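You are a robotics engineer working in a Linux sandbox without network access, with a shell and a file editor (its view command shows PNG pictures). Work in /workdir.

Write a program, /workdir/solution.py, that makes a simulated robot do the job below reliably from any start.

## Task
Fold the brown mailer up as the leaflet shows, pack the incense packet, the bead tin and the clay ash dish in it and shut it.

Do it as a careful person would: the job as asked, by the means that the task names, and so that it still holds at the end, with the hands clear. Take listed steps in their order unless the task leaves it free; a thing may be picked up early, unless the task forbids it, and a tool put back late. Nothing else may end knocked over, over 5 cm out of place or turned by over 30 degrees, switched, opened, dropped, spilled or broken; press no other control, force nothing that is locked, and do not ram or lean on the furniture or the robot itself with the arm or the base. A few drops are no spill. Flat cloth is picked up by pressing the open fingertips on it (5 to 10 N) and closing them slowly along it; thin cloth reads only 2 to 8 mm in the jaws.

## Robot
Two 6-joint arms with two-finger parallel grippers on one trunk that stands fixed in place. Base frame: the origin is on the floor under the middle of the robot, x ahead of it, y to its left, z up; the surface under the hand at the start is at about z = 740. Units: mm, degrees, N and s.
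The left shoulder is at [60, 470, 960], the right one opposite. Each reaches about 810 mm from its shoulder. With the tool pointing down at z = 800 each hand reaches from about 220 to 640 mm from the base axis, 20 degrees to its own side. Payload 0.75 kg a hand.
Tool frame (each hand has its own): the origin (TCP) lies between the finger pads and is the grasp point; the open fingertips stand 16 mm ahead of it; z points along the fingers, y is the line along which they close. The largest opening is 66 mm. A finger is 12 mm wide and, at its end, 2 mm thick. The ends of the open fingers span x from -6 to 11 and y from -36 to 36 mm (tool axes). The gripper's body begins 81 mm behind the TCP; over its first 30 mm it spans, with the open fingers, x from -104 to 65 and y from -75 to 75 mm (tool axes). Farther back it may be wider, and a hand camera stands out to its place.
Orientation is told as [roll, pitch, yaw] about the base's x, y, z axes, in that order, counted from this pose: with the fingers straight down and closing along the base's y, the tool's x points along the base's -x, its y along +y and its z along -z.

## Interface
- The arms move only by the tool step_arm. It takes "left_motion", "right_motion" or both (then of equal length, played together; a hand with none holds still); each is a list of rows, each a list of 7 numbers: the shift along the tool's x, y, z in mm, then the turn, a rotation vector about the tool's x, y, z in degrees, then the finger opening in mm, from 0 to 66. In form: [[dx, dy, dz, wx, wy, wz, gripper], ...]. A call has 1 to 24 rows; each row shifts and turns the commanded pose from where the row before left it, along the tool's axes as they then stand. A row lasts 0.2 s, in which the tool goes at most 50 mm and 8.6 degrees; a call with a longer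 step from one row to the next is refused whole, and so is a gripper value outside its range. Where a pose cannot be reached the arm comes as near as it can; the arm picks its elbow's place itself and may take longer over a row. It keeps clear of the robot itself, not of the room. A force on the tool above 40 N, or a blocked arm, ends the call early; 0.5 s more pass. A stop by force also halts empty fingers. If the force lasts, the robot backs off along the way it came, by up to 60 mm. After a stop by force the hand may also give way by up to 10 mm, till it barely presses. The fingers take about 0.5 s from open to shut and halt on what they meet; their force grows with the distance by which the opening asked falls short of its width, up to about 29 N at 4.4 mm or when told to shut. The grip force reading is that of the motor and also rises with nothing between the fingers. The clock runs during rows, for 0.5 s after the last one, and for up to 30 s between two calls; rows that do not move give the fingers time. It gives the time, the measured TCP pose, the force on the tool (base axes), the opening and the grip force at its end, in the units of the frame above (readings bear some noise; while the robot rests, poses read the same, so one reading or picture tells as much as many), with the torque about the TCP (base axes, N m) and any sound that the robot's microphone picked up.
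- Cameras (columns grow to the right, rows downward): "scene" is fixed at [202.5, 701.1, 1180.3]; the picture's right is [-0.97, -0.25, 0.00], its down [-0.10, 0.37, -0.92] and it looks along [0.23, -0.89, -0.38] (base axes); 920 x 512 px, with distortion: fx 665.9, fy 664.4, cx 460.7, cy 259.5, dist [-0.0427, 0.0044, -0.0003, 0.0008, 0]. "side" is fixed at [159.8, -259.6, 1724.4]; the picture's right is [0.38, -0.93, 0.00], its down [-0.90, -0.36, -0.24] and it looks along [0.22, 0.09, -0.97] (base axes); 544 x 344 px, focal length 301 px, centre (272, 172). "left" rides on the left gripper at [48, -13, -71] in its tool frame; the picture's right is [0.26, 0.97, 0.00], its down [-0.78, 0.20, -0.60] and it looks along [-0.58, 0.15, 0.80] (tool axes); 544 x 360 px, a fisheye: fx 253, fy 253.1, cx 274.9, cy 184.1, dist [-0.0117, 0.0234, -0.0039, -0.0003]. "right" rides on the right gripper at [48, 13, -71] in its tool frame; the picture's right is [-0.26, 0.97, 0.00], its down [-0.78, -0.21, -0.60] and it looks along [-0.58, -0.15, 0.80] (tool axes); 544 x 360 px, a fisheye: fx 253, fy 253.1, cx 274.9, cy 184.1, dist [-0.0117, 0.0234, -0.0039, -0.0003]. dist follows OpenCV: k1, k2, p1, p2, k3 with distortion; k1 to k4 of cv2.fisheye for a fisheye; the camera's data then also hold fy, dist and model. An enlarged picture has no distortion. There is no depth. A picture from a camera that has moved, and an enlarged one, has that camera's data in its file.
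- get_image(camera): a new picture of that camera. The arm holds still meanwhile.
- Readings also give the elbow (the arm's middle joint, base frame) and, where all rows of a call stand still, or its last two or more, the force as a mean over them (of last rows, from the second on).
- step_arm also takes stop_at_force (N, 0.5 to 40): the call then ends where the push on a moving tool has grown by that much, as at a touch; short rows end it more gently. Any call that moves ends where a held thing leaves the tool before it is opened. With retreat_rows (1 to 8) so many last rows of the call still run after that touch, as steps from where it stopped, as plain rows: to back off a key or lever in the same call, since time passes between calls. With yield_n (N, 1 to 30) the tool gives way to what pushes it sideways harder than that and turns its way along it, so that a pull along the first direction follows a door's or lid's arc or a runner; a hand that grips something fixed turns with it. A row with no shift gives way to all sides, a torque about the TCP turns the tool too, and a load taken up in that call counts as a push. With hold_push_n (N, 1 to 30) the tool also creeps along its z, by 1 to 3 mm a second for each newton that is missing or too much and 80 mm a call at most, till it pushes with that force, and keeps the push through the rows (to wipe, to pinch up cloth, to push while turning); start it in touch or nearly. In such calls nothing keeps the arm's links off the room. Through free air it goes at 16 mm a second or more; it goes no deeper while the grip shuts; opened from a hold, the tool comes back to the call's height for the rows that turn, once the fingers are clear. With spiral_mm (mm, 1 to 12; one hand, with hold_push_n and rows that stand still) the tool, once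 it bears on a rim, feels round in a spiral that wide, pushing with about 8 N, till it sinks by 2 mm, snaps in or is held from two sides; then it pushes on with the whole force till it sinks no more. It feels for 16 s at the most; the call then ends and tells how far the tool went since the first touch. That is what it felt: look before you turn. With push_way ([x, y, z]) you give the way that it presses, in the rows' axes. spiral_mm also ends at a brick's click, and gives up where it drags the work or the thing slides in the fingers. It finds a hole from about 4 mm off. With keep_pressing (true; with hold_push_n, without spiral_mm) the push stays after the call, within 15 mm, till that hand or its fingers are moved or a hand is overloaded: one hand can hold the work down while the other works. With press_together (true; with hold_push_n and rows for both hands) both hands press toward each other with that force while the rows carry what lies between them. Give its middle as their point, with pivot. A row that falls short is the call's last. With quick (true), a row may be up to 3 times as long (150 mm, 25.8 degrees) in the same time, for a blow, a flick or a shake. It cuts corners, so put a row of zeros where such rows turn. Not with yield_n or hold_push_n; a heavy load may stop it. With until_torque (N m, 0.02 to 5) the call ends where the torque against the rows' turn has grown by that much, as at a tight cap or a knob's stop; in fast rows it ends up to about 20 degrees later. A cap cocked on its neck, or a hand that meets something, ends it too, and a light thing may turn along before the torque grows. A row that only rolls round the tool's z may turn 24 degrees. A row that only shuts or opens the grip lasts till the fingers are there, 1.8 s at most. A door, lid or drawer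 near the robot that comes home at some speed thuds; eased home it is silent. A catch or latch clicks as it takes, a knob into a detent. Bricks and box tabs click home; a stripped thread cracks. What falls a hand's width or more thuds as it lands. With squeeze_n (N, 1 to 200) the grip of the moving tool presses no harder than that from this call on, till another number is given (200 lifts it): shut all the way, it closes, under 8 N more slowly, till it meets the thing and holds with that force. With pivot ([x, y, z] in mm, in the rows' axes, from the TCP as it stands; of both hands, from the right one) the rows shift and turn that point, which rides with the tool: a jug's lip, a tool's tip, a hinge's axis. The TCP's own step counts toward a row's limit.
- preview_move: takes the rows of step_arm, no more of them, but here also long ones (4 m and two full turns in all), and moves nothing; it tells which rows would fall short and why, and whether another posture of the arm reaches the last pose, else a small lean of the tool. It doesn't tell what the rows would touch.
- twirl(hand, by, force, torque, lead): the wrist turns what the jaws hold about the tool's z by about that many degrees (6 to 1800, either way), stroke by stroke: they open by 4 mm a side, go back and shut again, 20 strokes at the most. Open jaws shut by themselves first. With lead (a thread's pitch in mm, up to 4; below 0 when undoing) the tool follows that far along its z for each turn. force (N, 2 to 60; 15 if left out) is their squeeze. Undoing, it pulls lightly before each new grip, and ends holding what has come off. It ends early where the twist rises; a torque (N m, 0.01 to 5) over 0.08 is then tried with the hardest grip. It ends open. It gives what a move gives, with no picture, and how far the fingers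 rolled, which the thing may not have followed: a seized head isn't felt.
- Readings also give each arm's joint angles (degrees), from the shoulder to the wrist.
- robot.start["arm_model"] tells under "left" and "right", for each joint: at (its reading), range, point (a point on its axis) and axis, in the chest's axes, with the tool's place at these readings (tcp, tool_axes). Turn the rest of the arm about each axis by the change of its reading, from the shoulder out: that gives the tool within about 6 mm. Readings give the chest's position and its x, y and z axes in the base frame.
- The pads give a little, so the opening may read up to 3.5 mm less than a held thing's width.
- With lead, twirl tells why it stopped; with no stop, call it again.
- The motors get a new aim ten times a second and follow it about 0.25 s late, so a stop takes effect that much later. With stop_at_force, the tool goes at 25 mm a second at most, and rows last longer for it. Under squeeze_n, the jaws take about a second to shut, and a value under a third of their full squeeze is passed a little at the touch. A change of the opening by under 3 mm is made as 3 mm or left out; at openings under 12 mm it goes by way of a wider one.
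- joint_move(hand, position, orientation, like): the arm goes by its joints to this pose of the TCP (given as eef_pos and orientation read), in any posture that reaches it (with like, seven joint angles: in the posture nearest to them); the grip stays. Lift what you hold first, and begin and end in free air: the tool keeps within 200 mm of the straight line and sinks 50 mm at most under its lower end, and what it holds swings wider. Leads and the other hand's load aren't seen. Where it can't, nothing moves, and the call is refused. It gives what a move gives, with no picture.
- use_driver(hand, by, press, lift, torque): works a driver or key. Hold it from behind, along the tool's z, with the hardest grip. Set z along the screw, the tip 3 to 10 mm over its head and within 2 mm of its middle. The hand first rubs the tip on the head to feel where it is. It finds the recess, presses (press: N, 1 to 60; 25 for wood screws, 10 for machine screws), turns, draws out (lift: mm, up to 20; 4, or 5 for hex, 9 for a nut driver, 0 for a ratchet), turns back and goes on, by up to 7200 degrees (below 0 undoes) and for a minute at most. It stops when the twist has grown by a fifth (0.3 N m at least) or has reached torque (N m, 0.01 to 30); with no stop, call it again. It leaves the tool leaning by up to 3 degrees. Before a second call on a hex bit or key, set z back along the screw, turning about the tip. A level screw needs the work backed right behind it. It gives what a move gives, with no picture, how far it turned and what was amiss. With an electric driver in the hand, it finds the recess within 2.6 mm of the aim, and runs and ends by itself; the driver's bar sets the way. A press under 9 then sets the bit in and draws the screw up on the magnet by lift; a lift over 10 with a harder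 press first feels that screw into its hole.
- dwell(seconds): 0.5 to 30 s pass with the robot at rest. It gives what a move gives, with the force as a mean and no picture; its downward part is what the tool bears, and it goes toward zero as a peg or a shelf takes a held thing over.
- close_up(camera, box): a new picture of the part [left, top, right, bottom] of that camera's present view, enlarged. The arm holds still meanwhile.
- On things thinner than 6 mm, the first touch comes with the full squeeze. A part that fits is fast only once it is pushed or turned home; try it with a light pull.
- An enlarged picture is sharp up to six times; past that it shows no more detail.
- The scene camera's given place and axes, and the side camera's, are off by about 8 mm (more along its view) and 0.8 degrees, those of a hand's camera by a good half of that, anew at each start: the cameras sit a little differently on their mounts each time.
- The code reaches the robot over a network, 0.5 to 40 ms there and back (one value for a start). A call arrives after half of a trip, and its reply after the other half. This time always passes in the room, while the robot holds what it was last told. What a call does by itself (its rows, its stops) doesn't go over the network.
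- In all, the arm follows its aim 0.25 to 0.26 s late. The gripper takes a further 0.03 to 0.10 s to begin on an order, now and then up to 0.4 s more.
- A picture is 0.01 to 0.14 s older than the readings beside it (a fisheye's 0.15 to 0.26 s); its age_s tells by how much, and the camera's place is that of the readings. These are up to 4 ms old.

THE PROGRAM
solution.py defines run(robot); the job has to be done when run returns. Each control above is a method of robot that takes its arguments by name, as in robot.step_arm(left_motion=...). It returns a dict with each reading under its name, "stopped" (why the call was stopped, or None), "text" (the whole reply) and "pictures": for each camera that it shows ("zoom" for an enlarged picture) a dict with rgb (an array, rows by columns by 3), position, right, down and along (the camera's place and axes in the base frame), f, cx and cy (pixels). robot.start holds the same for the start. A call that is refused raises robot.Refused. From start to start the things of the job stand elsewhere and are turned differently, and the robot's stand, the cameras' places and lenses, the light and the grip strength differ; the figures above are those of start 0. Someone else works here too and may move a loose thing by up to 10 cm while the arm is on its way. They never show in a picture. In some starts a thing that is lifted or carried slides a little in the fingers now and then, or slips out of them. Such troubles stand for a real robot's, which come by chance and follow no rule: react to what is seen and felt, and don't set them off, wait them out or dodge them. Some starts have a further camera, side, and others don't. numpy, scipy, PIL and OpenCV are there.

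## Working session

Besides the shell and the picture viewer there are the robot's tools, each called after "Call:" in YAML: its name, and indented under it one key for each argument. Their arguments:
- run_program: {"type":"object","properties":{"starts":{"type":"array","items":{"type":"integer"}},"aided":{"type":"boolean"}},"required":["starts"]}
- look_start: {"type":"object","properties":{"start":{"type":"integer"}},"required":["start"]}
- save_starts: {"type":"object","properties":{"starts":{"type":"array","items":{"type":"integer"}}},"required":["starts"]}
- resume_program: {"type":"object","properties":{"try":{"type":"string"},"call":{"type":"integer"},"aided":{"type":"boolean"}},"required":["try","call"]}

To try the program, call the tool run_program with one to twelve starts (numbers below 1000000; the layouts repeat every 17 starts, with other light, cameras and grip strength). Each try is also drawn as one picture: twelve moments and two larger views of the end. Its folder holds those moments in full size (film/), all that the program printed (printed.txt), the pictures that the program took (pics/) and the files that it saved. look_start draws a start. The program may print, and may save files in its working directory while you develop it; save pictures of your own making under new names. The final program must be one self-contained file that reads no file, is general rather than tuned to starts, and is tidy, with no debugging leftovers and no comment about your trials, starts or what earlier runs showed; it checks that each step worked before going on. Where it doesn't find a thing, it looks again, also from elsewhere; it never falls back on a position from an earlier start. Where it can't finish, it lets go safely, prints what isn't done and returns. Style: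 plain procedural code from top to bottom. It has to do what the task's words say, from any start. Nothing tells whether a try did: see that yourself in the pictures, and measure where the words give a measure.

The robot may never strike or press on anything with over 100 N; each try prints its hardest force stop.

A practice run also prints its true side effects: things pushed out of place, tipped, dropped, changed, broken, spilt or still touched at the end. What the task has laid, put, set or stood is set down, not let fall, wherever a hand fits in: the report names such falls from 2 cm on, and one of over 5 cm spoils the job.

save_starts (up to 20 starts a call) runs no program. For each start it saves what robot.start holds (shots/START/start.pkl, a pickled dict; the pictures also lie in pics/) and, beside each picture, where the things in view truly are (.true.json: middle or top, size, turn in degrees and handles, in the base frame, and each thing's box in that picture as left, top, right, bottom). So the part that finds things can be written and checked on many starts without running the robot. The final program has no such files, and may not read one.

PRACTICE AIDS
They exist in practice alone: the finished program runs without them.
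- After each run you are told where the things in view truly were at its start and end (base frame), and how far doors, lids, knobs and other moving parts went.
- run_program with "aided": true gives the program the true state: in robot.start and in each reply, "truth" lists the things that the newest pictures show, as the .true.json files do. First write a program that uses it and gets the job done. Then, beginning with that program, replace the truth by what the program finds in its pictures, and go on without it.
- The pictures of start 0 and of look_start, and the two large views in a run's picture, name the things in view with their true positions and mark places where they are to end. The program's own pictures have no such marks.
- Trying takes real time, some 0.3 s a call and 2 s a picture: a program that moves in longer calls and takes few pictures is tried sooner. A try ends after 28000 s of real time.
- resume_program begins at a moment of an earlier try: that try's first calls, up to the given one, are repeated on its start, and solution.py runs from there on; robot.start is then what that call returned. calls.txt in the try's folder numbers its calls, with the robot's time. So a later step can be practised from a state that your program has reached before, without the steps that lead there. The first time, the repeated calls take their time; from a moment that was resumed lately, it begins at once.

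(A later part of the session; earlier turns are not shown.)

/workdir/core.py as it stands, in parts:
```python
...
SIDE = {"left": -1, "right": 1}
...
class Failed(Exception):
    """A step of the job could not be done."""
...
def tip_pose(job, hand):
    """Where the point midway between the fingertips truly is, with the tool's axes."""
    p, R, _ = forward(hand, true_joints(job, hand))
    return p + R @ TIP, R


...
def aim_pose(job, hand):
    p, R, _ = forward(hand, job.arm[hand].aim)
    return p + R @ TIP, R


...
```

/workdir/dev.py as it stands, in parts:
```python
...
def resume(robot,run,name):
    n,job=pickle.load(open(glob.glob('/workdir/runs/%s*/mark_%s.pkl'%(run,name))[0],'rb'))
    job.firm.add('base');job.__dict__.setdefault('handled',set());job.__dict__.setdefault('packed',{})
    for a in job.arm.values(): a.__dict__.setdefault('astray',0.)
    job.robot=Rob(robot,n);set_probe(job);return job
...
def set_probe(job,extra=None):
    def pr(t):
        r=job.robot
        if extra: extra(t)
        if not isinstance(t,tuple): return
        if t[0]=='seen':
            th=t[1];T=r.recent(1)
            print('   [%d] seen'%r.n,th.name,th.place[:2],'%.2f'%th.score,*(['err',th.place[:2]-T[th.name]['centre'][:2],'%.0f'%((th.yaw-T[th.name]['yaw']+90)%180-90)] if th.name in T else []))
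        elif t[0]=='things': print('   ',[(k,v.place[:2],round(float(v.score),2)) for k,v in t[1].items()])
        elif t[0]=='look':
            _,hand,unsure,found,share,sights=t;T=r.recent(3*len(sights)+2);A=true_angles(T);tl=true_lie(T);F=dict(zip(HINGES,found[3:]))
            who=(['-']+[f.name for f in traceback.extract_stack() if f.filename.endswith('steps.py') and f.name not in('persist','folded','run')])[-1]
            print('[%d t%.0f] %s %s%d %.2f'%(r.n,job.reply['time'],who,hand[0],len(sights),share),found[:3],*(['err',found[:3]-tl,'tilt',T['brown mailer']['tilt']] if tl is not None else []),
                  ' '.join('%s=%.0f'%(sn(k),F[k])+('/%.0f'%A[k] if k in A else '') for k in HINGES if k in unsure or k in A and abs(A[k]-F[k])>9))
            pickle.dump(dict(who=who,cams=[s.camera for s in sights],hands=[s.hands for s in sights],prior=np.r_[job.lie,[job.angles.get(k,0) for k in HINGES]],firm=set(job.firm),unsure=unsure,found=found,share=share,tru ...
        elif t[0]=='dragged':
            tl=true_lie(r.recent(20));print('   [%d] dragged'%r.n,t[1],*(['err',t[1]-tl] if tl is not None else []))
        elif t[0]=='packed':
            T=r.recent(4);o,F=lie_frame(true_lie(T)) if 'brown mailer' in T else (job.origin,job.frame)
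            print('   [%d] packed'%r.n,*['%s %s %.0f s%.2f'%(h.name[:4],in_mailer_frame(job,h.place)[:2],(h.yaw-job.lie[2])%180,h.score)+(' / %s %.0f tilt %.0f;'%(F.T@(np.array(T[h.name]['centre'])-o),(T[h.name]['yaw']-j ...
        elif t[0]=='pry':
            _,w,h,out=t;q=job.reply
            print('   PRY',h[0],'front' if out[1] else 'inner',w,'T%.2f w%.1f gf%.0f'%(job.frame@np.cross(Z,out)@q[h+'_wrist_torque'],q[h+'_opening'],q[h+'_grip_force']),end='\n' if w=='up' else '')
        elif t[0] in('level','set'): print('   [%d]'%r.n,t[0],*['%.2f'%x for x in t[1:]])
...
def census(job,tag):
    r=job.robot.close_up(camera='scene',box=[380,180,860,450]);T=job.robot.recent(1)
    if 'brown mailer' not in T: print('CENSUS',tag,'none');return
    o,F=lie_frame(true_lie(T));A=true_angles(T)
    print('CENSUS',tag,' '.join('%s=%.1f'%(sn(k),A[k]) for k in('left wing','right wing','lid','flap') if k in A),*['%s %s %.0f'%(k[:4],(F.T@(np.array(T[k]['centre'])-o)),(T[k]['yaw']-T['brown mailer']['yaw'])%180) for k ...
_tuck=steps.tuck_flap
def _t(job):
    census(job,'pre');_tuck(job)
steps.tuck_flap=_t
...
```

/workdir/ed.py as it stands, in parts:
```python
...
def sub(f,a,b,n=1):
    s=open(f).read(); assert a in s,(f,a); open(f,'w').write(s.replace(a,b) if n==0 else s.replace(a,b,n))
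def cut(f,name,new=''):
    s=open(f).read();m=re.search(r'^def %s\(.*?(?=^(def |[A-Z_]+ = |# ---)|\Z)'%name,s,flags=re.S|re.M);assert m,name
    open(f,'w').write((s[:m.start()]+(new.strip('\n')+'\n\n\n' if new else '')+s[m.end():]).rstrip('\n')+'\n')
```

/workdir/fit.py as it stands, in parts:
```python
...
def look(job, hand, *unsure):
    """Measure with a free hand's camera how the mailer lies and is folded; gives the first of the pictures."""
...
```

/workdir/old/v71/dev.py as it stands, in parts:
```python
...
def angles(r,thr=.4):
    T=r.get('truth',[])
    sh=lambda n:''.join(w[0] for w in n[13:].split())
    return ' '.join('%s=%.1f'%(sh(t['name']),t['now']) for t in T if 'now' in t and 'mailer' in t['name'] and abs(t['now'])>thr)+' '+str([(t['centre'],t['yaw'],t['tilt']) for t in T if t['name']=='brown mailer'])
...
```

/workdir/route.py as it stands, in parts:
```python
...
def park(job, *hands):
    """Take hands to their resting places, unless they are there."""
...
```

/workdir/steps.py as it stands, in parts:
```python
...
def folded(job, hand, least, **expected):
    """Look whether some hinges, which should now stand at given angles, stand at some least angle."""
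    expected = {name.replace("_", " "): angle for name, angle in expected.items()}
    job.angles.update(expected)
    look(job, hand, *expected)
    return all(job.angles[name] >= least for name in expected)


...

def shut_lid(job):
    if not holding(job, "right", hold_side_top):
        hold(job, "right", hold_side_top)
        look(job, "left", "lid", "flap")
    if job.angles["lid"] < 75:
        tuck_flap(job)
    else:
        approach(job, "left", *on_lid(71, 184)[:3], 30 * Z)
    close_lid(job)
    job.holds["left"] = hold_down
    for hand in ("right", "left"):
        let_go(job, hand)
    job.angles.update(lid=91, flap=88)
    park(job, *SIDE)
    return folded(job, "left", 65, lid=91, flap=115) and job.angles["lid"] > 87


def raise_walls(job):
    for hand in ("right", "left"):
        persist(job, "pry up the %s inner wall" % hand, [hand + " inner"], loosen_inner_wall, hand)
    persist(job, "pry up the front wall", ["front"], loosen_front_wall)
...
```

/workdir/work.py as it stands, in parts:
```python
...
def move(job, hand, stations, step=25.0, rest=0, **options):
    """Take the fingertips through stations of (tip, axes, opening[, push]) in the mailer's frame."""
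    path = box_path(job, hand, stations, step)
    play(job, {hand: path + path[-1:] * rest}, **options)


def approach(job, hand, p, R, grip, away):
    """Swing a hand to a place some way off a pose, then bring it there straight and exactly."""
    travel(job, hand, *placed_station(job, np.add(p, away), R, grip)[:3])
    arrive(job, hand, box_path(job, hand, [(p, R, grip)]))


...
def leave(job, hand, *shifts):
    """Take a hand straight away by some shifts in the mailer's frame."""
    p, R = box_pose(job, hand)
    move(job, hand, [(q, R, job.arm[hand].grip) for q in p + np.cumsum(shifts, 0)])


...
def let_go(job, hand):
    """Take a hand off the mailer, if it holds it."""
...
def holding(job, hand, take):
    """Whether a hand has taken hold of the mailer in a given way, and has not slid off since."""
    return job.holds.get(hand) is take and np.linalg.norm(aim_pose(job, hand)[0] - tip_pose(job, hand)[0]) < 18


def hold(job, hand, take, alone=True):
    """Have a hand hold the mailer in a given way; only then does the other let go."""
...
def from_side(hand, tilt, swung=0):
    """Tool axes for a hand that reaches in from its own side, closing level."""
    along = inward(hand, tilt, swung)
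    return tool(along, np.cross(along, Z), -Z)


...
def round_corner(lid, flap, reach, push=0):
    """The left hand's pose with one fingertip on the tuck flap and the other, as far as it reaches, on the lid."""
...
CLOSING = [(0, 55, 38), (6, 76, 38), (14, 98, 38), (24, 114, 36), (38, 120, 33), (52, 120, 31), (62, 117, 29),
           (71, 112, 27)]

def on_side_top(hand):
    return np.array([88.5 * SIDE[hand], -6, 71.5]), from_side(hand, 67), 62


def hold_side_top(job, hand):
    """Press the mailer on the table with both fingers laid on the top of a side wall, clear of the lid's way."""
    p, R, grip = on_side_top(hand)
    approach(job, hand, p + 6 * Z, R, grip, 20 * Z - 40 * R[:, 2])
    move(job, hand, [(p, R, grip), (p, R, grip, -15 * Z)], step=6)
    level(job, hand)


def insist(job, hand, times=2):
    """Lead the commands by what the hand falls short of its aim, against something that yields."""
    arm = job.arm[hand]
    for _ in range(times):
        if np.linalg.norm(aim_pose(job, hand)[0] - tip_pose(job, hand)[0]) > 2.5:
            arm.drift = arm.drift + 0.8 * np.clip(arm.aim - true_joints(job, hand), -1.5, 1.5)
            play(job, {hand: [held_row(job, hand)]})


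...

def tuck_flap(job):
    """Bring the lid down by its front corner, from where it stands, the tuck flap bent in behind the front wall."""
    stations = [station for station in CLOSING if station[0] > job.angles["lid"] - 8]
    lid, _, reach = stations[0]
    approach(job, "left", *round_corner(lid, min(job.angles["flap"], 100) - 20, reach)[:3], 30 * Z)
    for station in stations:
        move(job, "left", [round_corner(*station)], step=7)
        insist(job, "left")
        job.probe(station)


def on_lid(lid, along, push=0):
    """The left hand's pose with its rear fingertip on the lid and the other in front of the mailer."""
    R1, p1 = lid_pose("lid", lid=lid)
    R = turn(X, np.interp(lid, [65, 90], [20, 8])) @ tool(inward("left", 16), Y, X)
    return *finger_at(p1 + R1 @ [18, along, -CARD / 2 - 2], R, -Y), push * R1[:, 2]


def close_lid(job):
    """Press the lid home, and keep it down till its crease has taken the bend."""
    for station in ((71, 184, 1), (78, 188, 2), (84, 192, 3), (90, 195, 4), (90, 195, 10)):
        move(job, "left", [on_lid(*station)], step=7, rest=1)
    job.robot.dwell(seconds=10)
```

```bash
cd /workdir && cat core.py
```

```text
"""Fold a flat mailer box, pack three things in it and shut it, with two arms and their hand cameras.

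The arms are first calibrated against the flat blank. Every fold is then a path of the fingertips in the mailer's own
frame (x to the robot's right, y toward the lid, z up), and is checked by fitting a model of the mailer to pictures.
"""
import re
from collections import defaultdict
from types import SimpleNamespace

import cv2
import numpy as np
from scipy.ndimage import gaussian_filter1d
from scipy.optimize import least_squares
from scipy.spatial import cKDTree
from scipy.spatial.transform import Rotation

TABLE = 740.0
CARD = 2.9
TIP = np.array([2.8, 0, 16.0])
SIDE = {"left": -1, "right": 1}
OTHER = {"left": "right", "right": "left"}
X, Y, Z = np.eye(3)
UPRIGHT = np.diag([-1.0, 1, -1])


class Failed(Exception):
    """A step of the job could not be done."""


class Slipped(Failed):
    """The thing that was being carried has left the fingers."""


# ---------------------------------------------------------------- geometry

def sin(degrees):
    return np.sin(np.radians(degrees))


def cos(degrees):
    return np.cos(np.radians(degrees))


def unit(v):
    return np.asarray(v, float) / np.linalg.norm(v)


def turn(axis, degrees=1.0):
    """Rotation matrix for a turn about an axis, or for a rotation vector in degrees."""
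    return cv2.Rodrigues(np.asarray(axis, float) * np.radians(degrees))[0]


def turn_vector(R):
    return Rotation.from_matrix(R).as_rotvec(degrees=True)


def axes(along, closing):
    """Tool axes with the fingers pointing one way and closing, as nearly as can be, another."""
    z = unit(along)
    y = unit(closing - z * np.dot(closing, z))
    return np.c_[np.cross(y, z), y, z]


# ---------------------------------------------------------------- the arms

def forward(hand, q):
    """TCP, tool axes and the places of the joints for six joint angles."""
    s = SIDE[hand]
    R, p = turn(s * Z, q[0]), np.array([60, -470.0 * s, 960])
    places = [p]
    for axis, angle, link in ((Y, q[1], [59.55, 0, 300]), (Y, q[2], [0, 0, 300]), (s * Z, q[3], [0, 0, 0]),
                              (Y, q[4], [0, 0, 0]), (s * Z, q[5], [0, 0, 199.75])):
        R = R @ turn(axis, angle)
        p = p + R @ link
        places.append(p)
    return p, R, places


def inverse(hand, p, R):
    """Joint angles for a pose of the TCP; None where it lies out of reach."""
    s = SIDE[hand]
    wrist = p - 199.75 * R[:, 2] - [60, -470.0 * s, 960]
    upper, crook = np.hypot(59.55, 300), np.degrees(np.arctan2(59.55, 300))
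    c = (wrist @ wrist - upper ** 2 - 300 ** 2) / (600 * upper)
    if abs(c) >= 1:
        return None
    bend = np.degrees(np.arccos(c))
    waist = np.degrees(np.arctan2(wrist[1], wrist[0]))
    shoulder = np.degrees(np.arctan2(np.hypot(*wrist[:2]), wrist[2])
                          - np.arctan2(300 * sin(bend), upper + 300 * cos(bend))) - crook
    W = (turn(Z, waist) @ turn(Y, shoulder + bend + crook)).T @ R
    roll, pitch, spin = np.degrees([np.arctan2(W[1, 2], W[0, 2]), np.arccos(np.clip(W[2, 2], -1, 1)),
                                    np.arctan2(W[2, 1], -W[2, 0])])
    return np.array([s * waist, shoulder, bend + crook, s * roll, pitch, s * spin])


def discomfort(q):
    """By how many degrees an arm's joints lie outside the ranges in which it works well."""
    if q is None:
        return 1000
    return np.abs(q - np.clip(q, [-170, -100, 40, -130, 20, -166], [170, 64, 172, 130, 120, 166])).sum()


def weight_torques(hand, q):
    """Torques in N m that the arm's own weight puts on the shoulder and on the elbow."""
    _, R, places = forward(hand, q)
    shoulder, elbow, wrist = places[:3]
    out = turn(SIDE[hand] * Z, q[0])[:, 0] * 9.81 / 1000
    outer = 0.4 * (0.6 * elbow + 0.4 * wrist) + 0.25 * (0.15 * elbow + 0.85 * wrist) + 0.75 * (wrist + 95 * R[:, 2])
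    return np.array([(outer - 1.4 * shoulder + 0.544 * (elbow - shoulder)) @ out, (outer - 1.4 * elbow) @ out])


def reading_error(hand, q, fit):
    """How far the joints truly stand from their readings: a fixed part and the sag under weight."""
    error = fit[:6].copy()
    error[1:3] += fit[6:8] * weight_torques(hand, q)
    return error


def read_pose(reply, hand):
    R = Rotation.from_euler("xyz", reply[hand + "_orientation"], degrees=True).as_matrix() @ UPRIGHT
    return np.array(reply[hand + "_eef_pos"], float), R


def read_joints(job, hand):
    q = inverse(hand, *read_pose(job.reply, hand))
    return np.delete(job.reply[hand + "_joint angles"], 2) if q is None else q


def true_joints(job, hand):
    q = read_joints(job, hand)
    return q + reading_error(hand, q, job.arm[hand].fit)


def tip_pose(job, hand):
    """Where the point midway between the fingertips truly is, with the tool's axes."""
    p, R, _ = forward(hand, true_joints(job, hand))
    return p + R @ TIP, R


def tip_joints(hand, tip, R):
    return inverse(hand, tip - R @ TIP, R)


def new_job(robot):
    job = SimpleNamespace(robot=robot, reply=robot.start, arm={}, holds={}, views=[], lies=[], lie=None, origin=None,
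                          frame=None, angles=defaultdict(float), firm={"base"}, things={}, table_views=[],
                          carrying=False, handled=set(), packed={}, clicks=0)
    for hand in SIDE:
        fit = np.zeros(14)
        fit[7] = -0.1
        job.arm[hand] = SimpleNamespace(fit=fit, sent=read_pose(robot.start, hand), grip=66.0, way=np.zeros(6),
                                        bias=np.zeros(6), drift=np.zeros(6), push=NO_PUSH, astray=0.0)
        job.arm[hand].aim = true_joints(job, hand)
        job.arm[hand].anchor = job.arm[hand].aim.copy()
    return job


SHORTFALL = r"(left|right) hand out of reach.*?row (\d+).*?short by ([\d.]+) mm and ([\d.]+)"
JOINT_RANGE = [-173, -103, 4, -173, -103, -173], [173, 69, 177, 173, 124, 173]
NO_PUSH = np.zeros(3)
SOFTNESS = np.array([0.74, 0.2, 0.26, 1.1, 0.6, 4.0])
FRICTION = np.array([0.28, 0.65, 0.42, 0.12, 0.1, 0.28])


def lead(hand, q, way):
    """By how much the joints' commands must lead them against friction and weight."""
    ahead = FRICTION * way
    ahead[1:3] += np.array([-0.2, 0.2]) - np.array([0.12, 0.0]) * (weight_torques(hand, q) - 6)
    return ahead


def push_lead(hand, q, push):
    """By how much the soft joints' commands must lead them for the fingertips to push with a force."""
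    if not np.any(push):
        return np.zeros(6)
    tips = np.array([p + R @ TIP for p, R, _ in (forward(hand, q + 0.01 * e) for e in np.eye(7, 6))])
    return SOFTNESS * ((tips[:6] - tips[6]) @ push) / np.radians(10)


def command_rows(arm, hand, path):
    """Rows of step_arm that take the true joints along a path of (joints, opening, push)."""
    rows, arm.trail = [], []
    for q, grip, push in path:
        moves = np.abs(q - arm.anchor) > 0.04
        arm.way = np.where(moves, np.sign(q - arm.anchor), arm.way)
        arm.anchor = np.where(moves, q, arm.anchor)
        arm.drift = arm.drift * np.exp(-np.abs(q - arm.aim).max() / 15)
        p, R, _ = forward(hand, np.clip(q - reading_error(hand, q, arm.fit) + lead(hand, q, arm.way)
                                        + push_lead(hand, q, push) + arm.bias + arm.drift, *JOINT_RANGE))
        p0, R0 = arm.sent
        shift, swing = R0.T @ (p - p0), turn_vector(R0.T @ R)
        share = min(1, 49.5 / (np.linalg.norm(shift) + 1e-9), 8.5 / (np.linalg.norm(swing) + 1e-9))
        rows.append([*map(float, shift * share), *map(float, swing * share), float(grip)])
        arm.sent = (p0 + R0 @ shift * share, R0 @ turn(swing * share))
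        arm.trail.append(arm.sent)
        arm.aim, arm.grip, arm.push = q, grip, push
    return rows


def learn_lead(job, hand):
    """With the hand at rest in free air, take up what is left between its aim and its place."""
    arm, q = job.arm[hand], true_joints(job, hand)
    miss = np.clip(arm.aim - q, -1.5, 1.5)
    arm.bias += 0.15 * (miss + arm.drift)
    arm.drift = 0.85 * (miss + arm.drift)
    arm.aim, arm.anchor = q, q.copy()


def play(job, paths, **options):
    """Run joint paths of one or both hands together.

    A call ends early at a row that falls short, and where card springs out from between the fingers; the latter
    also slackens both arms. Such a call is taken up again.
    """
    while any(paths.values()):
        count = min(24, max(map(len, paths.values())))
        paths = {hand: path + (path[-1:] or [held_row(job, hand)]) * (count - len(path))
                 for hand, path in paths.items()}
        motions = {hand + "_motion": command_rows(job.arm[hand], hand, path[:count]) for hand, path in paths.items()}
        job.reply = job.robot.step_arm(**motions, **options)
        job.clicks += job.reply["text"].count("click")
        options.pop("squeeze_n", None)
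        stopped = job.reply["stopped"]
        if stopped:
            for hand, arm in job.arm.items():
                arm.sent, arm.astray = read_pose(job.reply, hand), 0.0
            if job.carrying or "left the tool" not in stopped:
                take_stock(job)
                raise (Slipped if "left the tool" in stopped else Failed)("a move was stopped: " + stopped)
            row = re.search(r"row (\d+)", stopped)
            done = int(row[1]) if row else count
            paths = {hand: paths[hand][done - 1:] + paths[hand][-1:] if hand in paths else [] for hand in SIDE}
            continue
        for hand, row, mm, degrees in re.findall(SHORTFALL, job.reply["text"]):
            count = int(row)
            job.arm[hand].astray += float(mm) + float(degrees) + 0.1
        for hand in paths:
            job.arm[hand].sent = job.arm[hand].trail[count - 1]
        for hand in paths:
            if job.arm[hand].astray > 16:
                job.arm[hand].sent, job.arm[hand].astray = read_pose(job.reply, hand), 1.0
                take_stock(job)
                raise Failed("the %s hand fell short of its place" % hand)
        paths = {hand: path[count:] for hand, path in paths.items()}


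def take_stock(job):
    """Let each hand's aim be the place where it has come to a halt."""
    for hand, arm in job.arm.items():
        arm.aim, arm.anchor, arm.push = true_joints(job, hand), true_joints(job, hand), NO_PUSH


def settle(job, hand):
    """End a way through free air. After a row that fell short the commanded pose is uncertain, so set it afresh."""
    arm = job.arm[hand]
    if arm.astray:
        angles = Rotation.from_matrix(arm.sent[1] @ UPRIGHT).as_euler("xyz", degrees=True)
        try:
            job.reply = job.robot.joint_move(hand=hand, position=arm.sent[0].tolist(), orientation=angles.tolist(),
                                             like=list(map(float, job.reply[hand + "_joint angles"])))
            arm.astray = 0.0
        except job.robot.Refused:
            return
    learn_lead(job, hand)


def held_row(job, hand):
    arm = job.arm[hand]
    return arm.aim, arm.grip, arm.push


def aim_pose(job, hand):
    p, R, _ = forward(hand, job.arm[hand].aim)
    return p + R @ TIP, R


def line_path(job, hand, stations, step=25.0):
    """Joint path that takes the fingertips straight through stations of (tip, axes, opening[, push])."""
    (p0, R0), push0, path = aim_pose(job, hand), job.arm[hand].push, []
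    for p, R, grip, *push in stations:
        swing, push = turn_vector(R0.T @ R), push[0] if push else NO_PUSH
        count = int(max(np.linalg.norm(p - p0) / step, np.linalg.norm(swing) / min(6.0, step / 2.5),
                        np.linalg.norm(push - push0) / 5)) + 1
        for share in np.arange(1, count + 1) / count:
            q = tip_joints(hand, p0 + (p - p0) * share, R0 @ turn(swing * share))
            if q is None:
                raise Failed("the %s hand does not reach" % hand)
            q[5] += 360 * round(((path[-1][0] if path else job.arm[hand].aim)[5] - q[5]) / 360)
            path.append((q, grip, push0 + (push - push0) * share))
        p0, R0, push0 = p, R, push
    return path


def joint_path(hand, q0, q1, grip):
    """Joint path for a long way through free air."""
    for count in range(1, 90):
        way = np.linspace(q0, q1, count + 1)
        poses = [forward(hand, q) for q in way]
        if np.abs(q1 - q0).max() < 11 * count and all(
                np.linalg.norm(a[0] - b[0]) < 42 and np.linalg.norm(turn_vector(a[1].T @ b[1])) < 7.5
                for a, b in zip(poses, poses[1:])):
            break
    return [(q, grip, NO_PUSH) for q in way[1:]]


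def arrive(job, hand, path):
    """End a path through free air exactly: stop a little short in every joint, then creep up by the readings."""
    arm, (goal, grip, _) = job.arm[hand], path[-1]
    came = ([arm.aim] + [row[0] for row in path])[-2]
    way = np.where(np.abs(goal - came) > 0.5, np.sign(goal - came), np.sign(goal - arm.aim))
    short = goal - 0.5 * way
    play(job, {hand: path[:-1] + [(short - 0.3 * way, grip, NO_PUSH), (short, grip, NO_PUSH)]})
    for share in (0.75, 1, 1):
        learn_lead(job, hand)
        rest = np.maximum((goal - arm.aim) * way, 0)
        if rest.max() < 0.1:
            break
        play(job, {hand: [(arm.aim + share * rest * way, grip, NO_PUSH)]})
    learn_lead(job, hand)


# ---------------------------------------------------------------- pictures

def project(camera, points):
    """Pixels of points of the base frame."""
    d = np.asarray(points, float) - camera["position"]
    x, y, z = d @ camera["right"], d @ camera["down"], d @ camera["along"]
    k = camera.get("dist")
    if camera.get("model") == "fisheye":
        r = np.hypot(x, y) + 1e-9
        t = np.arctan2(r, z)
        t2 = np.minimum(t * t, 3)
        scale = t * (1 + t2 * (k[0] + t2 * (k[1] + t2 * (k[2] + t2 * k[3])))) / r
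        u, v = x * scale, y * scale
    else:
        u, v = x / np.maximum(z, 1), y / np.maximum(z, 1)
        if k is not None:
            r2 = np.minimum(u * u + v * v, 2)
            scale = 1 + r2 * (k[0] + r2 * (k[1] + r2 * k[4]))
            u, v = (u * scale + 2 * k[2] * u * v + k[3] * (r2 + 2 * u * u),
                    v * scale + k[2] * (r2 + 2 * v * v) + 2 * k[3] * u * v)
    return np.stack([camera["f"] * u + camera["cx"], camera.get("fy", camera["f"]) * v + camera["cy"]], -1)


def camera_axes(camera):
    return np.c_[camera["right"], camera["down"], camera["along"]]


def placed(camera, position, R):
    return {**camera, "position": position, "right": R[:, 0], "down": R[:, 1], "along": R[:, 2]}


def nudged(camera, change):
    """The camera shifted by three numbers in mm and turned by three in degrees."""
    return placed(camera, camera["position"] + change[:3], turn(change[3:]) @ camera_axes(camera))


def sample(image, pixels):
    """Values of a one-channel image between its pixels; zero outside it."""
    flat = pixels.reshape(-1, 2).astype(np.float32)
    grid = np.pad(flat, ((0, -len(flat) % 1024), (0, 0))).reshape(-1, 1024, 2)
    return cv2.remap(image, grid[..., 0], grid[..., 1], cv2.INTER_LINEAR).ravel()[:len(flat)].reshape(pixels.shape[:-1])


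def camera_pose(view, fit):
    """Where a hand's camera truly was, given the fit of that arm's joints and of the camera's mount."""
    p, R, _ = forward(view.hand, view.q + reading_error(view.hand, view.q, fit))
    return p + R @ (view.mount + fit[8:11]), R @ turn(fit[11:]) @ view.mount_axes


def hand_view(job, hand):
    """A new picture of a hand's camera, placed where the camera truly is."""
    picture = job.robot.get_image(camera=hand)["pictures"][hand]
    p, R = read_pose(job.reply, hand)
    view = SimpleNamespace(hand=hand, q=read_joints(job, hand), mount=R.T @ (picture["position"] - p),
                           mount_axes=R.T @ camera_axes(picture))
    view.camera = placed(picture, *camera_pose(view, job.arm[hand].fit))
    return view


# ---------------------------------------------------------------- the flat blank in pictures

OUTLINE = [[(0, -106), (5, -107), (9, -110.5), (11, -116.9), (90.5, -116.9), (90.5, -115.3), (114.6, -113.1),
            (139.5, -99.4), (139.5, -60), (135.3, -56.2)],
           [(139, -55.3), (157, -55.3), (157, -51.3), (223.4, -48.4), (223.4, -40)],
           [(223.4, -17), (223.4, 17)],
           [(223.4, 40), (223.4, 48.4), (157, 51.3), (157, 55.3), (139, 55.3)],
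           [(135.3, 56.2), (139.5, 60), (139.5, 99.4), (114.6, 113.1), (98, 114.6)],
           [(101.6, 125.4), (109.4, 130.7), (120.3, 142.6), (128.2, 152.3), (135.9, 163.2), (135.9, 195.3),
            (82.8, 214.1), (82.8, 221)],
           [(77.5, 223), (77.5, 256), (75.5, 265), (71, 272), (64, 276.4), (55.5, 277.8), (0, 277.8)]]
CREASES = [[(0, -54), (88, -54)], [(0, 54), (88, 54)], [(0, 117), (80, 117)], [(0, 220.5), (76, 220.5)],
           [(93.2, -14), (93.2, 14)], [(93.2, 42), (93.2, 50)], [(93.2, -50), (93.2, -42)], [(160, -48), (160, 48)],
           [(86.6, 19), (86.6, 37)], [(86.6, -37), (86.6, -19)], [(90, -112), (90, -60)], [(90, 60), (90, 112)],
           [(82, 124), (82, 210)]]


def blank_marks():
    """Points along the flat blank's rim and creases, with their outward normals and a flag for creases."""
    marks = []
    for crease, lines in enumerate((OUTLINE, CREASES)):
        for line in lines:
            for a, b in zip(np.array(line, float), line[1:]):
                count, (dx, dy) = int(round(np.linalg.norm(b - a) / 4)), unit(b - a)
                for k in range(count):
                    x, y = a + (b - a) * (k + 0.5) / count
                    marks += [[s * x, y, CARD, s * dy, -dx, 0, crease] for s in (1, -1)]
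    marks = np.array(marks)
    return marks[:, :3], marks[:, 3:6], marks[:, 6] > 0


def tones(camera):
    """A tone that is higher on wood than on card, the log brightness, and where either can be trusted."""
    log = np.log(cv2.GaussianBlur(camera["rgb"].astype(np.float32), (0, 0), 0.7) + 3)
    hue, light = 3.1 * log[..., 1] - log[..., 2] - 1.5 * log[..., 0], log[..., 1]
    good = ((log[..., 0] - log[..., 2] > 0.3) & (light > np.percentile(light, 80) - 1)).astype(np.uint8)
    good = cv2.morphologyEx(good, cv2.MORPH_CLOSE, np.ones((5, 5), np.uint8))
    return hue, light, cv2.erode(good, np.ones((5, 5), np.uint8), borderValue=0).astype(np.float32)


def match_blank(camera, origin, frame, doubt=1.0):
    """Move a camera till the flat blank's model fits its picture.

    Gives the moved camera, the information matrix of its pose and the share of the marks that were found.
    """
    hue, light, good = tones(camera)
    points, normals, crease = blank_marks()
    width = np.where(np.abs(points[:, 0]) == 160, 4.5, 2.4)
    points, normals = points @ frame.T + origin, normals @ frame.T
    points[~crease & (np.sum(normals * (camera["position"] - points), 1) > 0), 2] -= CARD

    def marks_seen(change):
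        moved = nudged(camera, change)
        at = project(moved, points)
        along = project(moved, points + np.cross(normals, Z)) - at
        along /= np.linalg.norm(along, axis=1)[:, None]
        across = np.c_[-along[:, 1], along[:, 0]]
        scale = np.sum(across * (project(moved, points + normals) - at), 1)
        return at, along, across * np.sign(scale)[:, None], np.abs(scale)

    smooth = cv2.GaussianBlur(hue * good, (0, 0), 3) / (cv2.GaussianBlur(good, (0, 0), 3) + 1e-3)
    slopes = [np.clip(cv2.Sobel(smooth, -1, *way) / 8, -0.01, 0.01) * good for way in ((1, 0), (0, 1))]
    across = marks_seen(np.zeros(6))[2][~crease]
    random, spread = np.random.default_rng(0), np.array([8, 8, 6, 3, 3, 3]) * doubt
    tried = random.normal(size=(400, 6)) * spread
    for shrink in (0.4, 0.25, 0.15, 0.1, 0.05):
        at = np.array([project(nudged(camera, change), points[~crease]) for change in tried])
        score = np.sum(sample(slopes[0], at) * across[:, 0] + sample(slopes[1], at) * across[:, 1], 1)
        best = tried[np.argsort(-score)[:12]]
        tried = np.r_[best, np.repeat(best, 14, 0) + random.normal(size=(168, 6)) * spread * shrink]
    change, offsets, index = best[0], np.arange(-30, 30.1, 0.5), np.arange(len(points))
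    prior = np.diag(1 / np.array([15, 15, 15, 6, 6, 6.0]) ** 2)
    for reach in (8, 6, 5, 4, 3, 2.5, 2.5):
        at, along, across, scale = marks_seen(change)
        grid = (at[:, None, None] + offsets[None, :, None, None] * across[:, None, None]
                + np.arange(-3, 4, 1.5)[None, None, :, None] * along[:, None, None])
        clear = cv2.erode((sample(good, grid).min(2) > 0.9).astype(np.uint8), np.ones((1, 13), np.uint8)) > 0
        answer = gaussian_filter1d(sample(hue, grid).mean(2), 3.5, order=1) / 0.005
        profile, sigmas = sample(light, grid).mean(2), np.round(np.clip(width * scale * 2, 2, 14))
        for sigma in np.unique(sigmas[crease]):
            these = crease & (sigmas == sigma)
            answer[these] = gaussian_filter1d(profile[these], sigma, order=2) * sigma ** 2 / 0.018
        distance, weight = nearest_peaks(np.where(clear & (np.abs(offsets) <= reach + 1), answer, 0), offsets, reach)
        slope = np.stack([np.sum((project(nudged(camera, change + e * 0.01), points) - at) * across, 1) * 100
                          for e in np.eye(6)], 1)
        step, information, trust = robust_step(slope, distance, weight, max(1.5, reach / 2.5), prior, change)
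        change = change + step
    return nudged(camera, change), information, trust.sum() / max(60, clear[index, 60].sum())


def nearest_peaks(answer, offsets, reach):
    """For each row of answers, the offset of a strong peak near the middle and a weight for it."""
    peaks = np.where((answer >= np.roll(answer, 1, 1)) & (answer >= np.roll(answer, -1, 1)), answer, 0)
    k = np.clip(np.argmax(np.minimum(peaks, 2) * np.exp(-0.5 * (offsets / reach) ** 2), 1), 1, len(offsets) - 2)
    a, b, c = (answer[np.arange(len(answer)), k + d] for d in (-1, 0, 1))
    fine = np.clip((c - a) / np.maximum(2 * (2 * b - a - c), 1e-6), -1, 1) * (offsets[1] - offsets[0])
    return offsets[k] + fine, np.clip((b - 0.3) / 0.5, 0, 1) * (a > 0) * (c > 0)


def robust_step(slope, distance, weight, scale, prior, so_far):
    """A Gauss-Newton step that gives little weight to what does not fit."""
    step = np.zeros(slope.shape[1])
    for _ in range(6):
        trust = weight / (1 + ((distance - slope @ step) / scale) ** 2) ** 2
        information = slope.T @ (slope * trust[:, None]) + prior
        step = np.linalg.solve(information, slope.T @ (trust * distance) - prior @ so_far)
    return step, information, trust


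# ---------------------------------------------------------------- calibration on the flat blank

FIT_DOUBT = np.array([1.5, 1.5, 1.5, 2.5, 1.5, 2.5, 0.05, 0.08, 4, 4, 4, 0.5, 0.5, 0.5])


def note_blank(job, view, lie, doubt):
    """Note where a hand's camera stands against the flat blank, if its picture shows it near a given lie."""
    origin, frame = lie_frame(lie)
    camera, information, view.share = match_blank(view.camera, origin, frame, doubt)
    if view.share < 0.45:
        return False
    view.position, view.axes = frame.T @ (camera["position"] - origin), frame.T @ camera_axes(camera)
    spread = 4 * np.linalg.inv(information) + np.diag([0.4, 0.4, 0.4, 0.12, 0.12, 0.12]) ** 2
    view.whiten, view.lie = np.linalg.inv(np.linalg.cholesky(spread)), len(job.lies) - 1
    job.views.append(view)
    return True


def lie_frame(lie):
    return np.array([lie[0], lie[1], TABLE]), turn(Z, lie[2])


def set_lie(job, lie):
    job.lie = np.array(lie, float)
    job.origin, job.frame = lie_frame(lie)


def calibrate(job):
    """Fit both arms' joint errors, their cameras' mounts and each lie of the blank to all views of it."""
    usual = np.zeros(14)
    usual[7] = -0.1

    def misses(x):
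        fits, lies = {"left": x[:14], "right": x[14:28]}, x[28:].reshape(-1, 3)
        out = [(fit - usual) / FIT_DOUBT for fit in fits.values()] + [(lies - job.lies).ravel() / 30]
        for view in job.views:
            (p, R), (origin, frame) = camera_pose(view, fits[view.hand]), lie_frame(lies[view.lie])
            miss = view.whiten @ np.r_[p - origin - frame @ view.position, turn_vector(R @ (frame @ view.axes).T)]
            out.append(miss / (1 + miss @ miss / 25) ** 0.35)
        return np.concatenate(out)

    x = least_squares(misses, np.r_[job.arm["left"].fit, job.arm["right"].fit, np.ravel(job.lies)],
                      ftol=1e-4, max_nfev=15).x
    for hand, fit in (("left", x[:14]), ("right", x[14:28])):
        arm = job.arm[hand]
        change = reading_error(hand, arm.aim, fit) - reading_error(hand, arm.aim, arm.fit)
        arm.fit, arm.aim, arm.anchor = fit, arm.aim + change, arm.anchor + change
    job.lies = list(x[28:].reshape(-1, 3))
    set_lie(job, job.lies[-1])
    return misses(x)
```

```bash
cd /workdir && ls runs | tail -30; cat tr.py; ls runs/090*; tail -30 runs/090*/log.txt; sed -n 615,700p runs/088_start3005/calls.txt | cut -c1-150
```

```text
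085_start1012
085_start1013
085_start1018
085_start1019
085_start5
086_start2000
086_start2001
086_start2002
086_start2003
086_start2006
086_start2008
086_start2010
086_start2015
087_start2015
088_start3000
088_start3001
088_start3002
088_start3003
088_start3004
088_start3005
088_start3006
088_start3007
088_start3008
088_start3009
088_start3010
088_start3011
089_start3005
089_start3013
089_start3022
090_start3005
import pickle,sys,glob,numpy as np
np.set_printoptions(precision=1,suppress=True,linewidth=220)
d=glob.glob('/workdir/runs/%s*'%sys.argv[1])[0];a,b=map(int,sys.argv[2:4]);hs=sys.argv[4] if len(sys.argv)>4 else 'lr'
f=open(d+'/trace.pkl','rb')
while 1:
    try: n,st,h=pickle.load(f)
    except EOFError: break
    if a<=n<=b: print(n,'/'.join([s for s in st if s not in('stages','run','persist','<lambda>')][-3:]),*['| %s %s d%s F%s T%s g%.1f %.0f'%(k[0],v[0],v[1]-v[0],np.round(v[2]),v[3],v[4],v[5]) for k,v in h.items() if k[0] in hs])
calls.txt
film
film.png
h_left.png
h_right.png
pics
printed.txt
solution.py
state.txt
z0.png
z1.png
615 1162.1 s step_arm
616 1163.7 s step_arm
617 1169.0 s step_arm
618 1171.8 s step_arm
619 1176.3 s dwell
620 1180.3 s step_arm
621 1182.0 s step_arm
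622 1187.0 s step_arm
623 1187.0 s get_image
624 1189.5 s step_arm
625 1189.6 s get_image
626 1195.4 s step_arm
627 1196.3 s step_arm
628 1197.5 s step_arm
629 1198.2 s step_arm
630 1198.9 s step_arm
631 1199.8 s step_arm
632 1200.7 s step_arm
633 1201.5 s step_arm
634 1202.8 s step_arm
635 1203.5 s step_arm
636 1204.9 s step_arm
637 1205.6 s step_arm
638 1206.4 s step_arm
639 1207.5 s step_arm
640 1208.2 s step_arm
641 1209.0 s step_arm
642 1210.1 s step_arm
643 1210.9 s step_arm
644 1211.6 s step_arm
645 1212.9 s step_arm
646 1213.7 s step_arm
647 1214.4 s step_arm
648 1215.9 s step_arm
649 1216.6 s step_arm
650 1217.8 s step_arm
651 1220.4 s step_arm
652 1221.5 s step_arm
653 1223.6 s step_arm
654 1224.6 s step_arm
655 1230.0 s step_arm
656 1232.4 s step_arm
657 1232.4 s get_image
658 1234.9 s step_arm
659 1234.9 s get_image
660 1242.8 s step_arm
661 1244.1 s step_arm
662 1244.8 s step_arm
663 1245.6 s step_arm
664 1246.3 s step_arm
665 1248.1 s step_arm
666 1251.0 s step_arm
667 1251.1 s get_image
668 1253.6 s step_arm
669 1253.6 s get_image
670 1259.7 s step_arm
671 1260.6 s step_arm
672 1261.8 s step_arm
673 1262.5 s step_arm
674 1263.2 s step_arm
675 1264.0 s step_arm
676 1264.9 s step_arm
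677 1265.7 s step_arm
678 1267.0 s step_arm
679 1268.4 s step_arm
680 1269.1 s step_arm
681 1269.8 s step_arm
682 1271.0 s step_arm
683 1271.7 s step_arm
684 1272.5 s step_arm
685 1273.6 s step_arm
686 1274.3 s step_arm
687 1275.3 s step_arm
688 1276.9 s step_arm
689 1277.7 s step_arm
690 1278.4 s step_arm
691 1279.1 s step_arm
692 1281.2 s step_arm
693 1282.4 s step_arm
694 1283.7 s step_arm
695 1288.7 s step_arm
696 1291.3 s step_arm
697 1291.3 s get_image
698 1293.8 s step_arm
699 1293.8 s get_image
700 1299.9 s step_armtail: cannot open 'runs/090*/log.txt' for reading: No such file or directory
```

```bash
cd /workdir && grep -A2 "^LID" runs/089_start3005/log.txt | head -60; cat build.py ed.py
```

```text
LID (0, 55, 38) front=90 back=90 flap=54 lw=91 rt=82 rw=91 [-0.2 -0.5  1. ] -0.6578072817948737 tilt 0
       l aim [ 18.   43.9 192.9] at [ 18.2  44.7 193. ] rot 0.3 F [4.5 5.6 0.5] g 34.0 0.1
       r aim [88.8 -7.1 71.5] at [91.8 -7.5 69.9] rot 0.4 F [ 0.3 -0.4 16.1] g 61.5 0.5
LID (6, 76, 38) front=90 back=90 lid=6 flap=73 lw=91 rt=82 rw=91 [-0.2 -0.5  1. ] -0.6578072817948737 tilt 0
       l aim [ 18.   28.7 176.4] at [ 18.7  28.6 178.7] rot 0.4 F [3.5 4.3 2.7] g 39.8 0.1
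       r aim [88.8 -7.1 71.5] at [91.8 -7.5 69.9] rot 0.4 F [ 1.6  0.3 15.8] g 61.5 0.2
LID (14, 98, 38) front=90 back=91 lid=14 flap=95 lw=91 rt=82 rw=91 [-0.2 -0.5  1. ] -0.6578072817948737 tilt 0
       l aim [ 18.   16.5 155.1] at [ 18.3  14.  158.1] rot 0.4 F [-0.2 -0.4  1.4] g 42.8 0.0
       r aim [88.8 -7.1 71.5] at [91.7 -7.6 69.9] rot 0.3 F [ 0.1 -0.7 14.4] g 61.5 0.3
LID (24, 114, 36) front=90 back=91 lid=19 flap=116 lw=91 rt=82 rw=91 [-1.2 -0.5  1. ] -0.6578072817948737 tilt 0
       l aim [ 18.    7.7 137.6] at [ 18.7   6.2 139.1] rot 0.3 F [0.5 0.9 2.5] g 37.4 3.2
       r aim [88.8 -7.1 71.5] at [91.7 -7.7 69.9] rot 0.3 F [ 0.3 -0.9 13.5] g 61.5 0.4
LID (38, 120, 33) front=90 back=91 lid=30 flap=118 lw=91 rt=82 rw=91 [-1.2 -0.5  1. ] -0.6578072817948737 tilt 0
       l aim [ 18.   -4.5 122. ] at [ 19.1  -5.  127.5] rot 0.6 F [-1.  -0.   5.9] g 37.4 2.2
       r aim [88.8 -7.1 71.5] at [91.7 -7.7 69.9] rot 0.3 F [ 1.3  0.6 15.3] g 61.5 0.0
LID (52, 120, 31) front=90 back=91 lid=47 flap=122 lw=91 rt=82 rw=91 [-1.2 -0.5  1. ] -0.6578072817948737 tilt 0
       l aim [ 18.  -14.8 105.5] at [ 19.6 -16.3 106.5] rot 0.4 F [1.9 1.3 5.2] g 37.4 3.2
       r aim [88.8 -7.1 71.5] at [91.7 -7.8 69.9] rot 0.3 F [ 0.6  0.2 15.6] g 61.5 0.0
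LID (62, 117, 29) front=90 back=91 lid=56 flap=118 lw=91 rt=82 rw=90 [-1.2 -0.5  1. ] -0.6578072817948737 tilt 0
       l aim [ 18.  -20.6  93.2] at [ 19.3 -22.   96.6] rot 0.4 F [ 0.7 -0.9  2. ] g 38.8 4.4
       r aim [88.8 -7.1 71.5] at [91.7 -7.8 69.9] rot 0.4 F [ 0.6 -0.2 15.3] g 61.5 0.0
LID (71, 112, 27) front=90 back=91 lid=71 flap=111 lw=91 rt=82 rw=90 [-1.2  0.5  1. ] -0.6578072817948737 tilt 0
       l aim [ 18.  -22.9  81. ] at [ 19.1 -26.1  77. ] rot 0.3 F [ 0.8 -1.   5.4] g 45.6 2.6
       r aim [88.8 -7.1 71.5] at [91.7 -7.8 69.9] rot 0.4 F [ 0.6  1.  15.1] g 61.5 0.2
import re,sys
parts=[]
for f in 'core box see route fit work pack steps'.split():
    t=open('/workdir/%s.py'%f).read()
    t=re.sub(r'^from (core|box|see|route|fit|work|pack) import \*\n+','',t)
    t=re.sub(r'^ *job\.probe\(.*\)\n','',t,flags=re.M)
    parts.append(t.strip('\n'))
out='\n\n\n'.join(parts)+'\n'
assert 'probe' not in out
open(sys.argv[1] if len(sys.argv)>1 else '/workdir/final.py','w').write(out)
print(len(out.split('\n')),'lines')
import re
def sub(f,a,b,n=1):
    s=open(f).read(); assert a in s,(f,a); open(f,'w').write(s.replace(a,b) if n==0 else s.replace(a,b,n))
def cut(f,name,new=''):
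    s=open(f).read();m=re.search(r'^def %s\(.*?(?=^(def |[A-Z_]+ = |# ---)|\Z)'%name,s,flags=re.S|re.M);assert m,name
    open(f,'w').write((s[:m.start()]+(new.strip('\n')+'\n\n\n' if new else '')+s[m.end():]).rstrip('\n')+'\n')
```

```bash
cd /workdir && mkdir -p old/088 && cp core.py work.py steps.py dev.py old/088/ && python3 - <<'E'
from ed import *
sub('core.py','''def line_path(job, hand, stations, step=25.0):''','''def lag(job, hand):
    """How far a hand's fingertips are from their aim."""
    return np.linalg.norm(aim_pose(job, hand)[0] - tip_pose(job, hand)[0])


def line_path(job, hand, stations, step=25.0):''')
sub('core.py','carrying=False, handled=set(), packed={}, clicks=0)','carrying=False, handled=set(), packed={}, clicks=0, lid_room=0.0)')
sub('work.py','job.holds.get(hand) is take and np.linalg.norm(aim_pose(job, hand)[0] - tip_pose(job, hand)[0]) < 18','job.holds.get(hand) is take and lag(job, hand) < 18')
sub('work.py','if np.linalg.norm(aim_pose(job, hand)[0] - tip_pose(job, hand)[0]) > 2.5:','if lag(job, hand) > 2.5:')
cut('work.py','on_side_top')
sub('work.py','''    p, R, grip = on_side_top(hand)
''','''    p, R, grip = np.array([(89 + job.lid_room) * SIDE[hand], -6, 71.5]), from_side(hand, 67), 62
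''')
cut('work.py','tuck_flap','''
def tuck_flap(job):
    """Bring the lid down by its front corner, from where it stands, the tuck flap bent in behind the front wall.

    Where something bars the lid's way, the hand goes back as it came.
    """
    stations = [station for station in CLOSING if station[0] > job.angles["lid"] - 8]
    lid, _, reach = stations[0]
    start = round_corner(lid, min(job.angles["flap"], 100) - 20, reach)[:3]
    approach(job, "left", *start, 30 * Z)
    for count, station in enumerate(stations):
        move(job, "left", [round_corner(*station)], step=7)
        insist(job, "left")
        job.probe(station)
        if lag(job, "left") > 12:
            move(job, "left", [round_corner(*passed) for passed in stations[:count][::-1]] + [start], step=7)
            leave(job, "left", 30 * Z)
            return False
    return True
''')
cut('steps.py','shut_lid','''
def shut_lid(job):
    if not holding(job, "right", hold_side_top):
        park(job, *SIDE)
        look(job, "right")
        hold(job, "right", hold_side_top)
        look(job, "left", "lid", "flap")
    if job.angles["lid"] >= 75:
        approach(job, "left", *on_lid(71, 184)[:3], 30 * Z)
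    elif not tuck_flap(job):
        job.lid_room = min(job.lid_room + 2.5, 5)
        raise Failed("something bars the lid's way")
    close_lid(job)
    job.holds["left"] = hold_down
    for hand in ("right", "left"):
        let_go(job, hand)
    job.angles.update(lid=91, flap=88)
    park(job, *SIDE)
    return folded(job, "left", 65, lid=91, flap=115) and job.angles["lid"] > 87
''')
sub('dev.py',"job.__dict__.setdefault('packed',{})","job.__dict__.setdefault('packed',{});job.__dict__.setdefault('lid_room',0.)")
sub('dev.py',"census(job,'pre');_tuck(job)","census(job,'pre');return _tuck(job)")
E
grep -n "on_side_top\|aim_pose(job, hand)\[0\] - tip_pose" *.py | grep -v "^cand\|^fallback\|^solution\|^final"; grep -n "def park" -A32 route.py; grep -n "^def look" -A50 fit.py; grep "== mark" runs/089_start3005/log.txt
```

```text
core.py:280:    return np.linalg.norm(aim_pose(job, hand)[0] - tip_pose(job, hand)[0])
93:def park(job, *hands):
94-    """Take hands to their resting places, unless they are there."""
95-    places = {hand: np.array([300, -300.0 * SIDE[hand], 980]) for hand in hands}
96-    paths = {hand: route(job, hand, place, leaning(hand, 0, 0, 0), 66) for hand, place in places.items()
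97-             if np.linalg.norm(aim_pose(job, hand)[0] - place) > 20}
98-    play(job, paths)
99-    for hand in paths:
100-        settle(job, hand)
101-
102-
103-def view_from(job, hand, eye, target):
104-    """Bring a hand's camera to a place and picture a target there, above the fingers."""
105-    s, sight = SIDE[hand], unit(target - eye)
106-    own = axes([-0.4, -0.1 * s, 0.91], [-0.26 * s, 0.97, 0])
107-    R = axes(sight, np.cross(Z, sight)) @ own.T
108-    travel(job, hand, eye + R @ (TIP - [48, 13 * s, -71]), R, 66, rest=2)
109-    return hand_view(job, hand)
110-
111-
112-# ---------------------------------------------------------------- calibration on the flat blank
113-
114-CALIBRATION_VIEWS = [(10, 60, 20, 330), (35, 0, 40, 260), (40, -40, 90, 230), (10, 0, 100, 230), (25, 60, 60, 220),
115-                     (15, 180, 10, 230), (30, -20, -30, 220), (15, -70, -70, 230)]
116-
117-
118-def view_blank(job, hand, number):
119-    """Take one of the calibration views of the flat blank; None where it lies out of reach."""
120-    tilt, toward, spin, distance = CALIBRATION_VIEWS[number]
121-    R = leaning(hand, tilt, toward, spin)
122-    tip = looking_at(hand, job.origin + job.frame @ [0, 50, 0] - 30 * SIDE[hand] * Y, R, distance)
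123-    if tip is None:
124-        return None
125-    travel(job, hand, tip, R, 66, rest=2)
181:def look(job, hand, *unsure):
182-    """Measure with a free hand's camera how the mailer lies and is folded; gives the first of the pictures."""
183-    sights, mirror = [], np.array([SIDE[hand], 1, 1])
184-    states = [np.r_[job.lie, [job.angles[name] for name in HINGES]]]
185-    if not job.holds and 8 < job.angles["back"] < 60:
186-        states = [np.r_[job.lie, tipped, states[0][4:]] for tipped in (0, job.angles["back"])]
187-    loose = [name for name in HINGES if name not in job.firm]
188-    for eye, target in LOOKOUTS:
189-        view = view_from(job, hand, job.origin + job.frame @ (mirror * eye), job.origin + job.frame @ (mirror * target))
190-        sights.append(new_sight(view.camera, {h: (true_joints(job, h), job.reply[h + "_opening"]) for h in SIDE}))
191-        if len(sights) == 1:
192-            continue
193-        share, found = 0, states[0]
194-        for hinges, reach, wanted in ((unsure, 24, 1), (unsure, 120, 0.72), (loose, 120, 0.66)):
195-            for state in states if share < wanted else []:
196-                score, fitted = match_mailer(sights, state, job.firm, hinges, reach)
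197-                if score > share + 0.03:
198-                    share, found = score, fitted
199-        job.probe(("look", hand, unsure, found, share, sights))
200-        moved = np.linalg.norm(found[:3] - job.lie) > 15
201-        if share > (0.7 if len(sights) < len(LOOKOUTS) else 0.62) + 0.07 * moved:
202-            set_lie(job, found[:3])
203-            job.angles.update((name, angle) for name, angle in zip(HINGES, found[3:]) if name in loose + ["base"])
204-            return sights[0].camera
205-    raise Failed("could not make out the mailer")
== mark get_bearings call 35 t 59.3 cpu 11
== mark lay_out call 127 t 209.7 cpu 29
== mark tip call 167 t 281.7 cpu 30
== mark raise_walls call 231 t 432.6 cpu 39
== mark fold_ears call 290 t 568.8 cpu 41
== mark roll_sides call 402 t 783.3 cpu 48
== mark pack_things call 502 t 959.0 cpu 55
== mark fold_wings call 559 t 1076.8 cpu 58
== mark shut call 640 t 1202.7 cpu 62
```

```bash
cd /workdir && sed -n 40,92p route.py
```

```text
def route(job, hand, tip, R, grip):
    """A joint path to a pose that keeps clear of the mailer, the table and the other hand, by a detour if need be."""
    start, goal, other = job.arm[hand].aim, tip_joints(hand, tip, R), job.arm[OTHER[hand]]
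    if goal is None:
        raise Failed("the %s hand does not reach" % hand)
    things = cKDTree(np.r_[mailer_points(job), hand_points(OTHER[hand], [other.aim], other.grip)[0]])

    def room(joints):
        points = hand_points(hand, joints, max(grip, job.arm[hand].grip)).reshape(-1, 3)
        return min(things.query(points, distance_upper_bound=60)[0].min(), points[:, 2].min() - TABLE,
                   points[:, 0].min() - 140)

    wanted, tried = min(24, 0.8 * room([start]), 0.8 * room([goal])), []
    ends = [aim_pose(job, hand), (tip, R)]
    for out, up in ((0, 0), (0, 40), (50, 0), (40, 70), (100, 0), (0, 110), (90, 110), (40, 170)):
        by = [tip_joints(hand, p - out * SIDE[hand] * Y + up * Z, axes_there) for p, axes_there in ends]
        for stops in ([by[0]], [by[1]], by) if out or up else [[]]:
            if all(q is not None for q in stops):
                joints = [start, *stops, goal]
                path = [row for a, b in zip(joints, joints[1:]) for row in joint_path(hand, a, b, grip)]
                tried.append((room([row[0] for row in path]), path))
                if tried[-1][0] >= wanted:
                    return path
    return max(tried, key=lambda entry: entry[0])[1]


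def travel(job, hand, tip, R, grip=None, rest=0):
    """Swing a hand through free air to a pose."""
    path = route(job, hand, tip, R, job.arm[hand].grip if grip is None else grip)
    play(job, {hand: path + path[-1:] * rest})
    settle(job, hand)


def leaning(hand, tilt, toward, spin):
    """Tool axes tilted inward (toward 0) or forward (toward 90), and spun inward about the upright."""
    s = SIDE[hand]
    return axes([sin(tilt) * sin(toward), s * sin(tilt) * cos(toward), -cos(tilt)], turn(Z, s * spin) @ Y)


def looking_at(hand, target, R, distance):
    """A fingertip place in reach from which the hand's camera looks at the target, or beside it."""
    s = SIDE[hand]
    tip = target + R @ (TIP - np.array([48, 13 * s, -71]) - distance * np.array([-0.58, -0.15 * s, 0.8]))
    tip[2] = max(tip[2], TABLE + 75)
    tip[0] = max(tip[0], 290)
    for _ in range(30):
        if not discomfort(tip_joints(hand, tip, R)):
            return tip
        tip = tip + 15 * unit([330, -300 * s, TABLE + 130] - tip)
    return None
```

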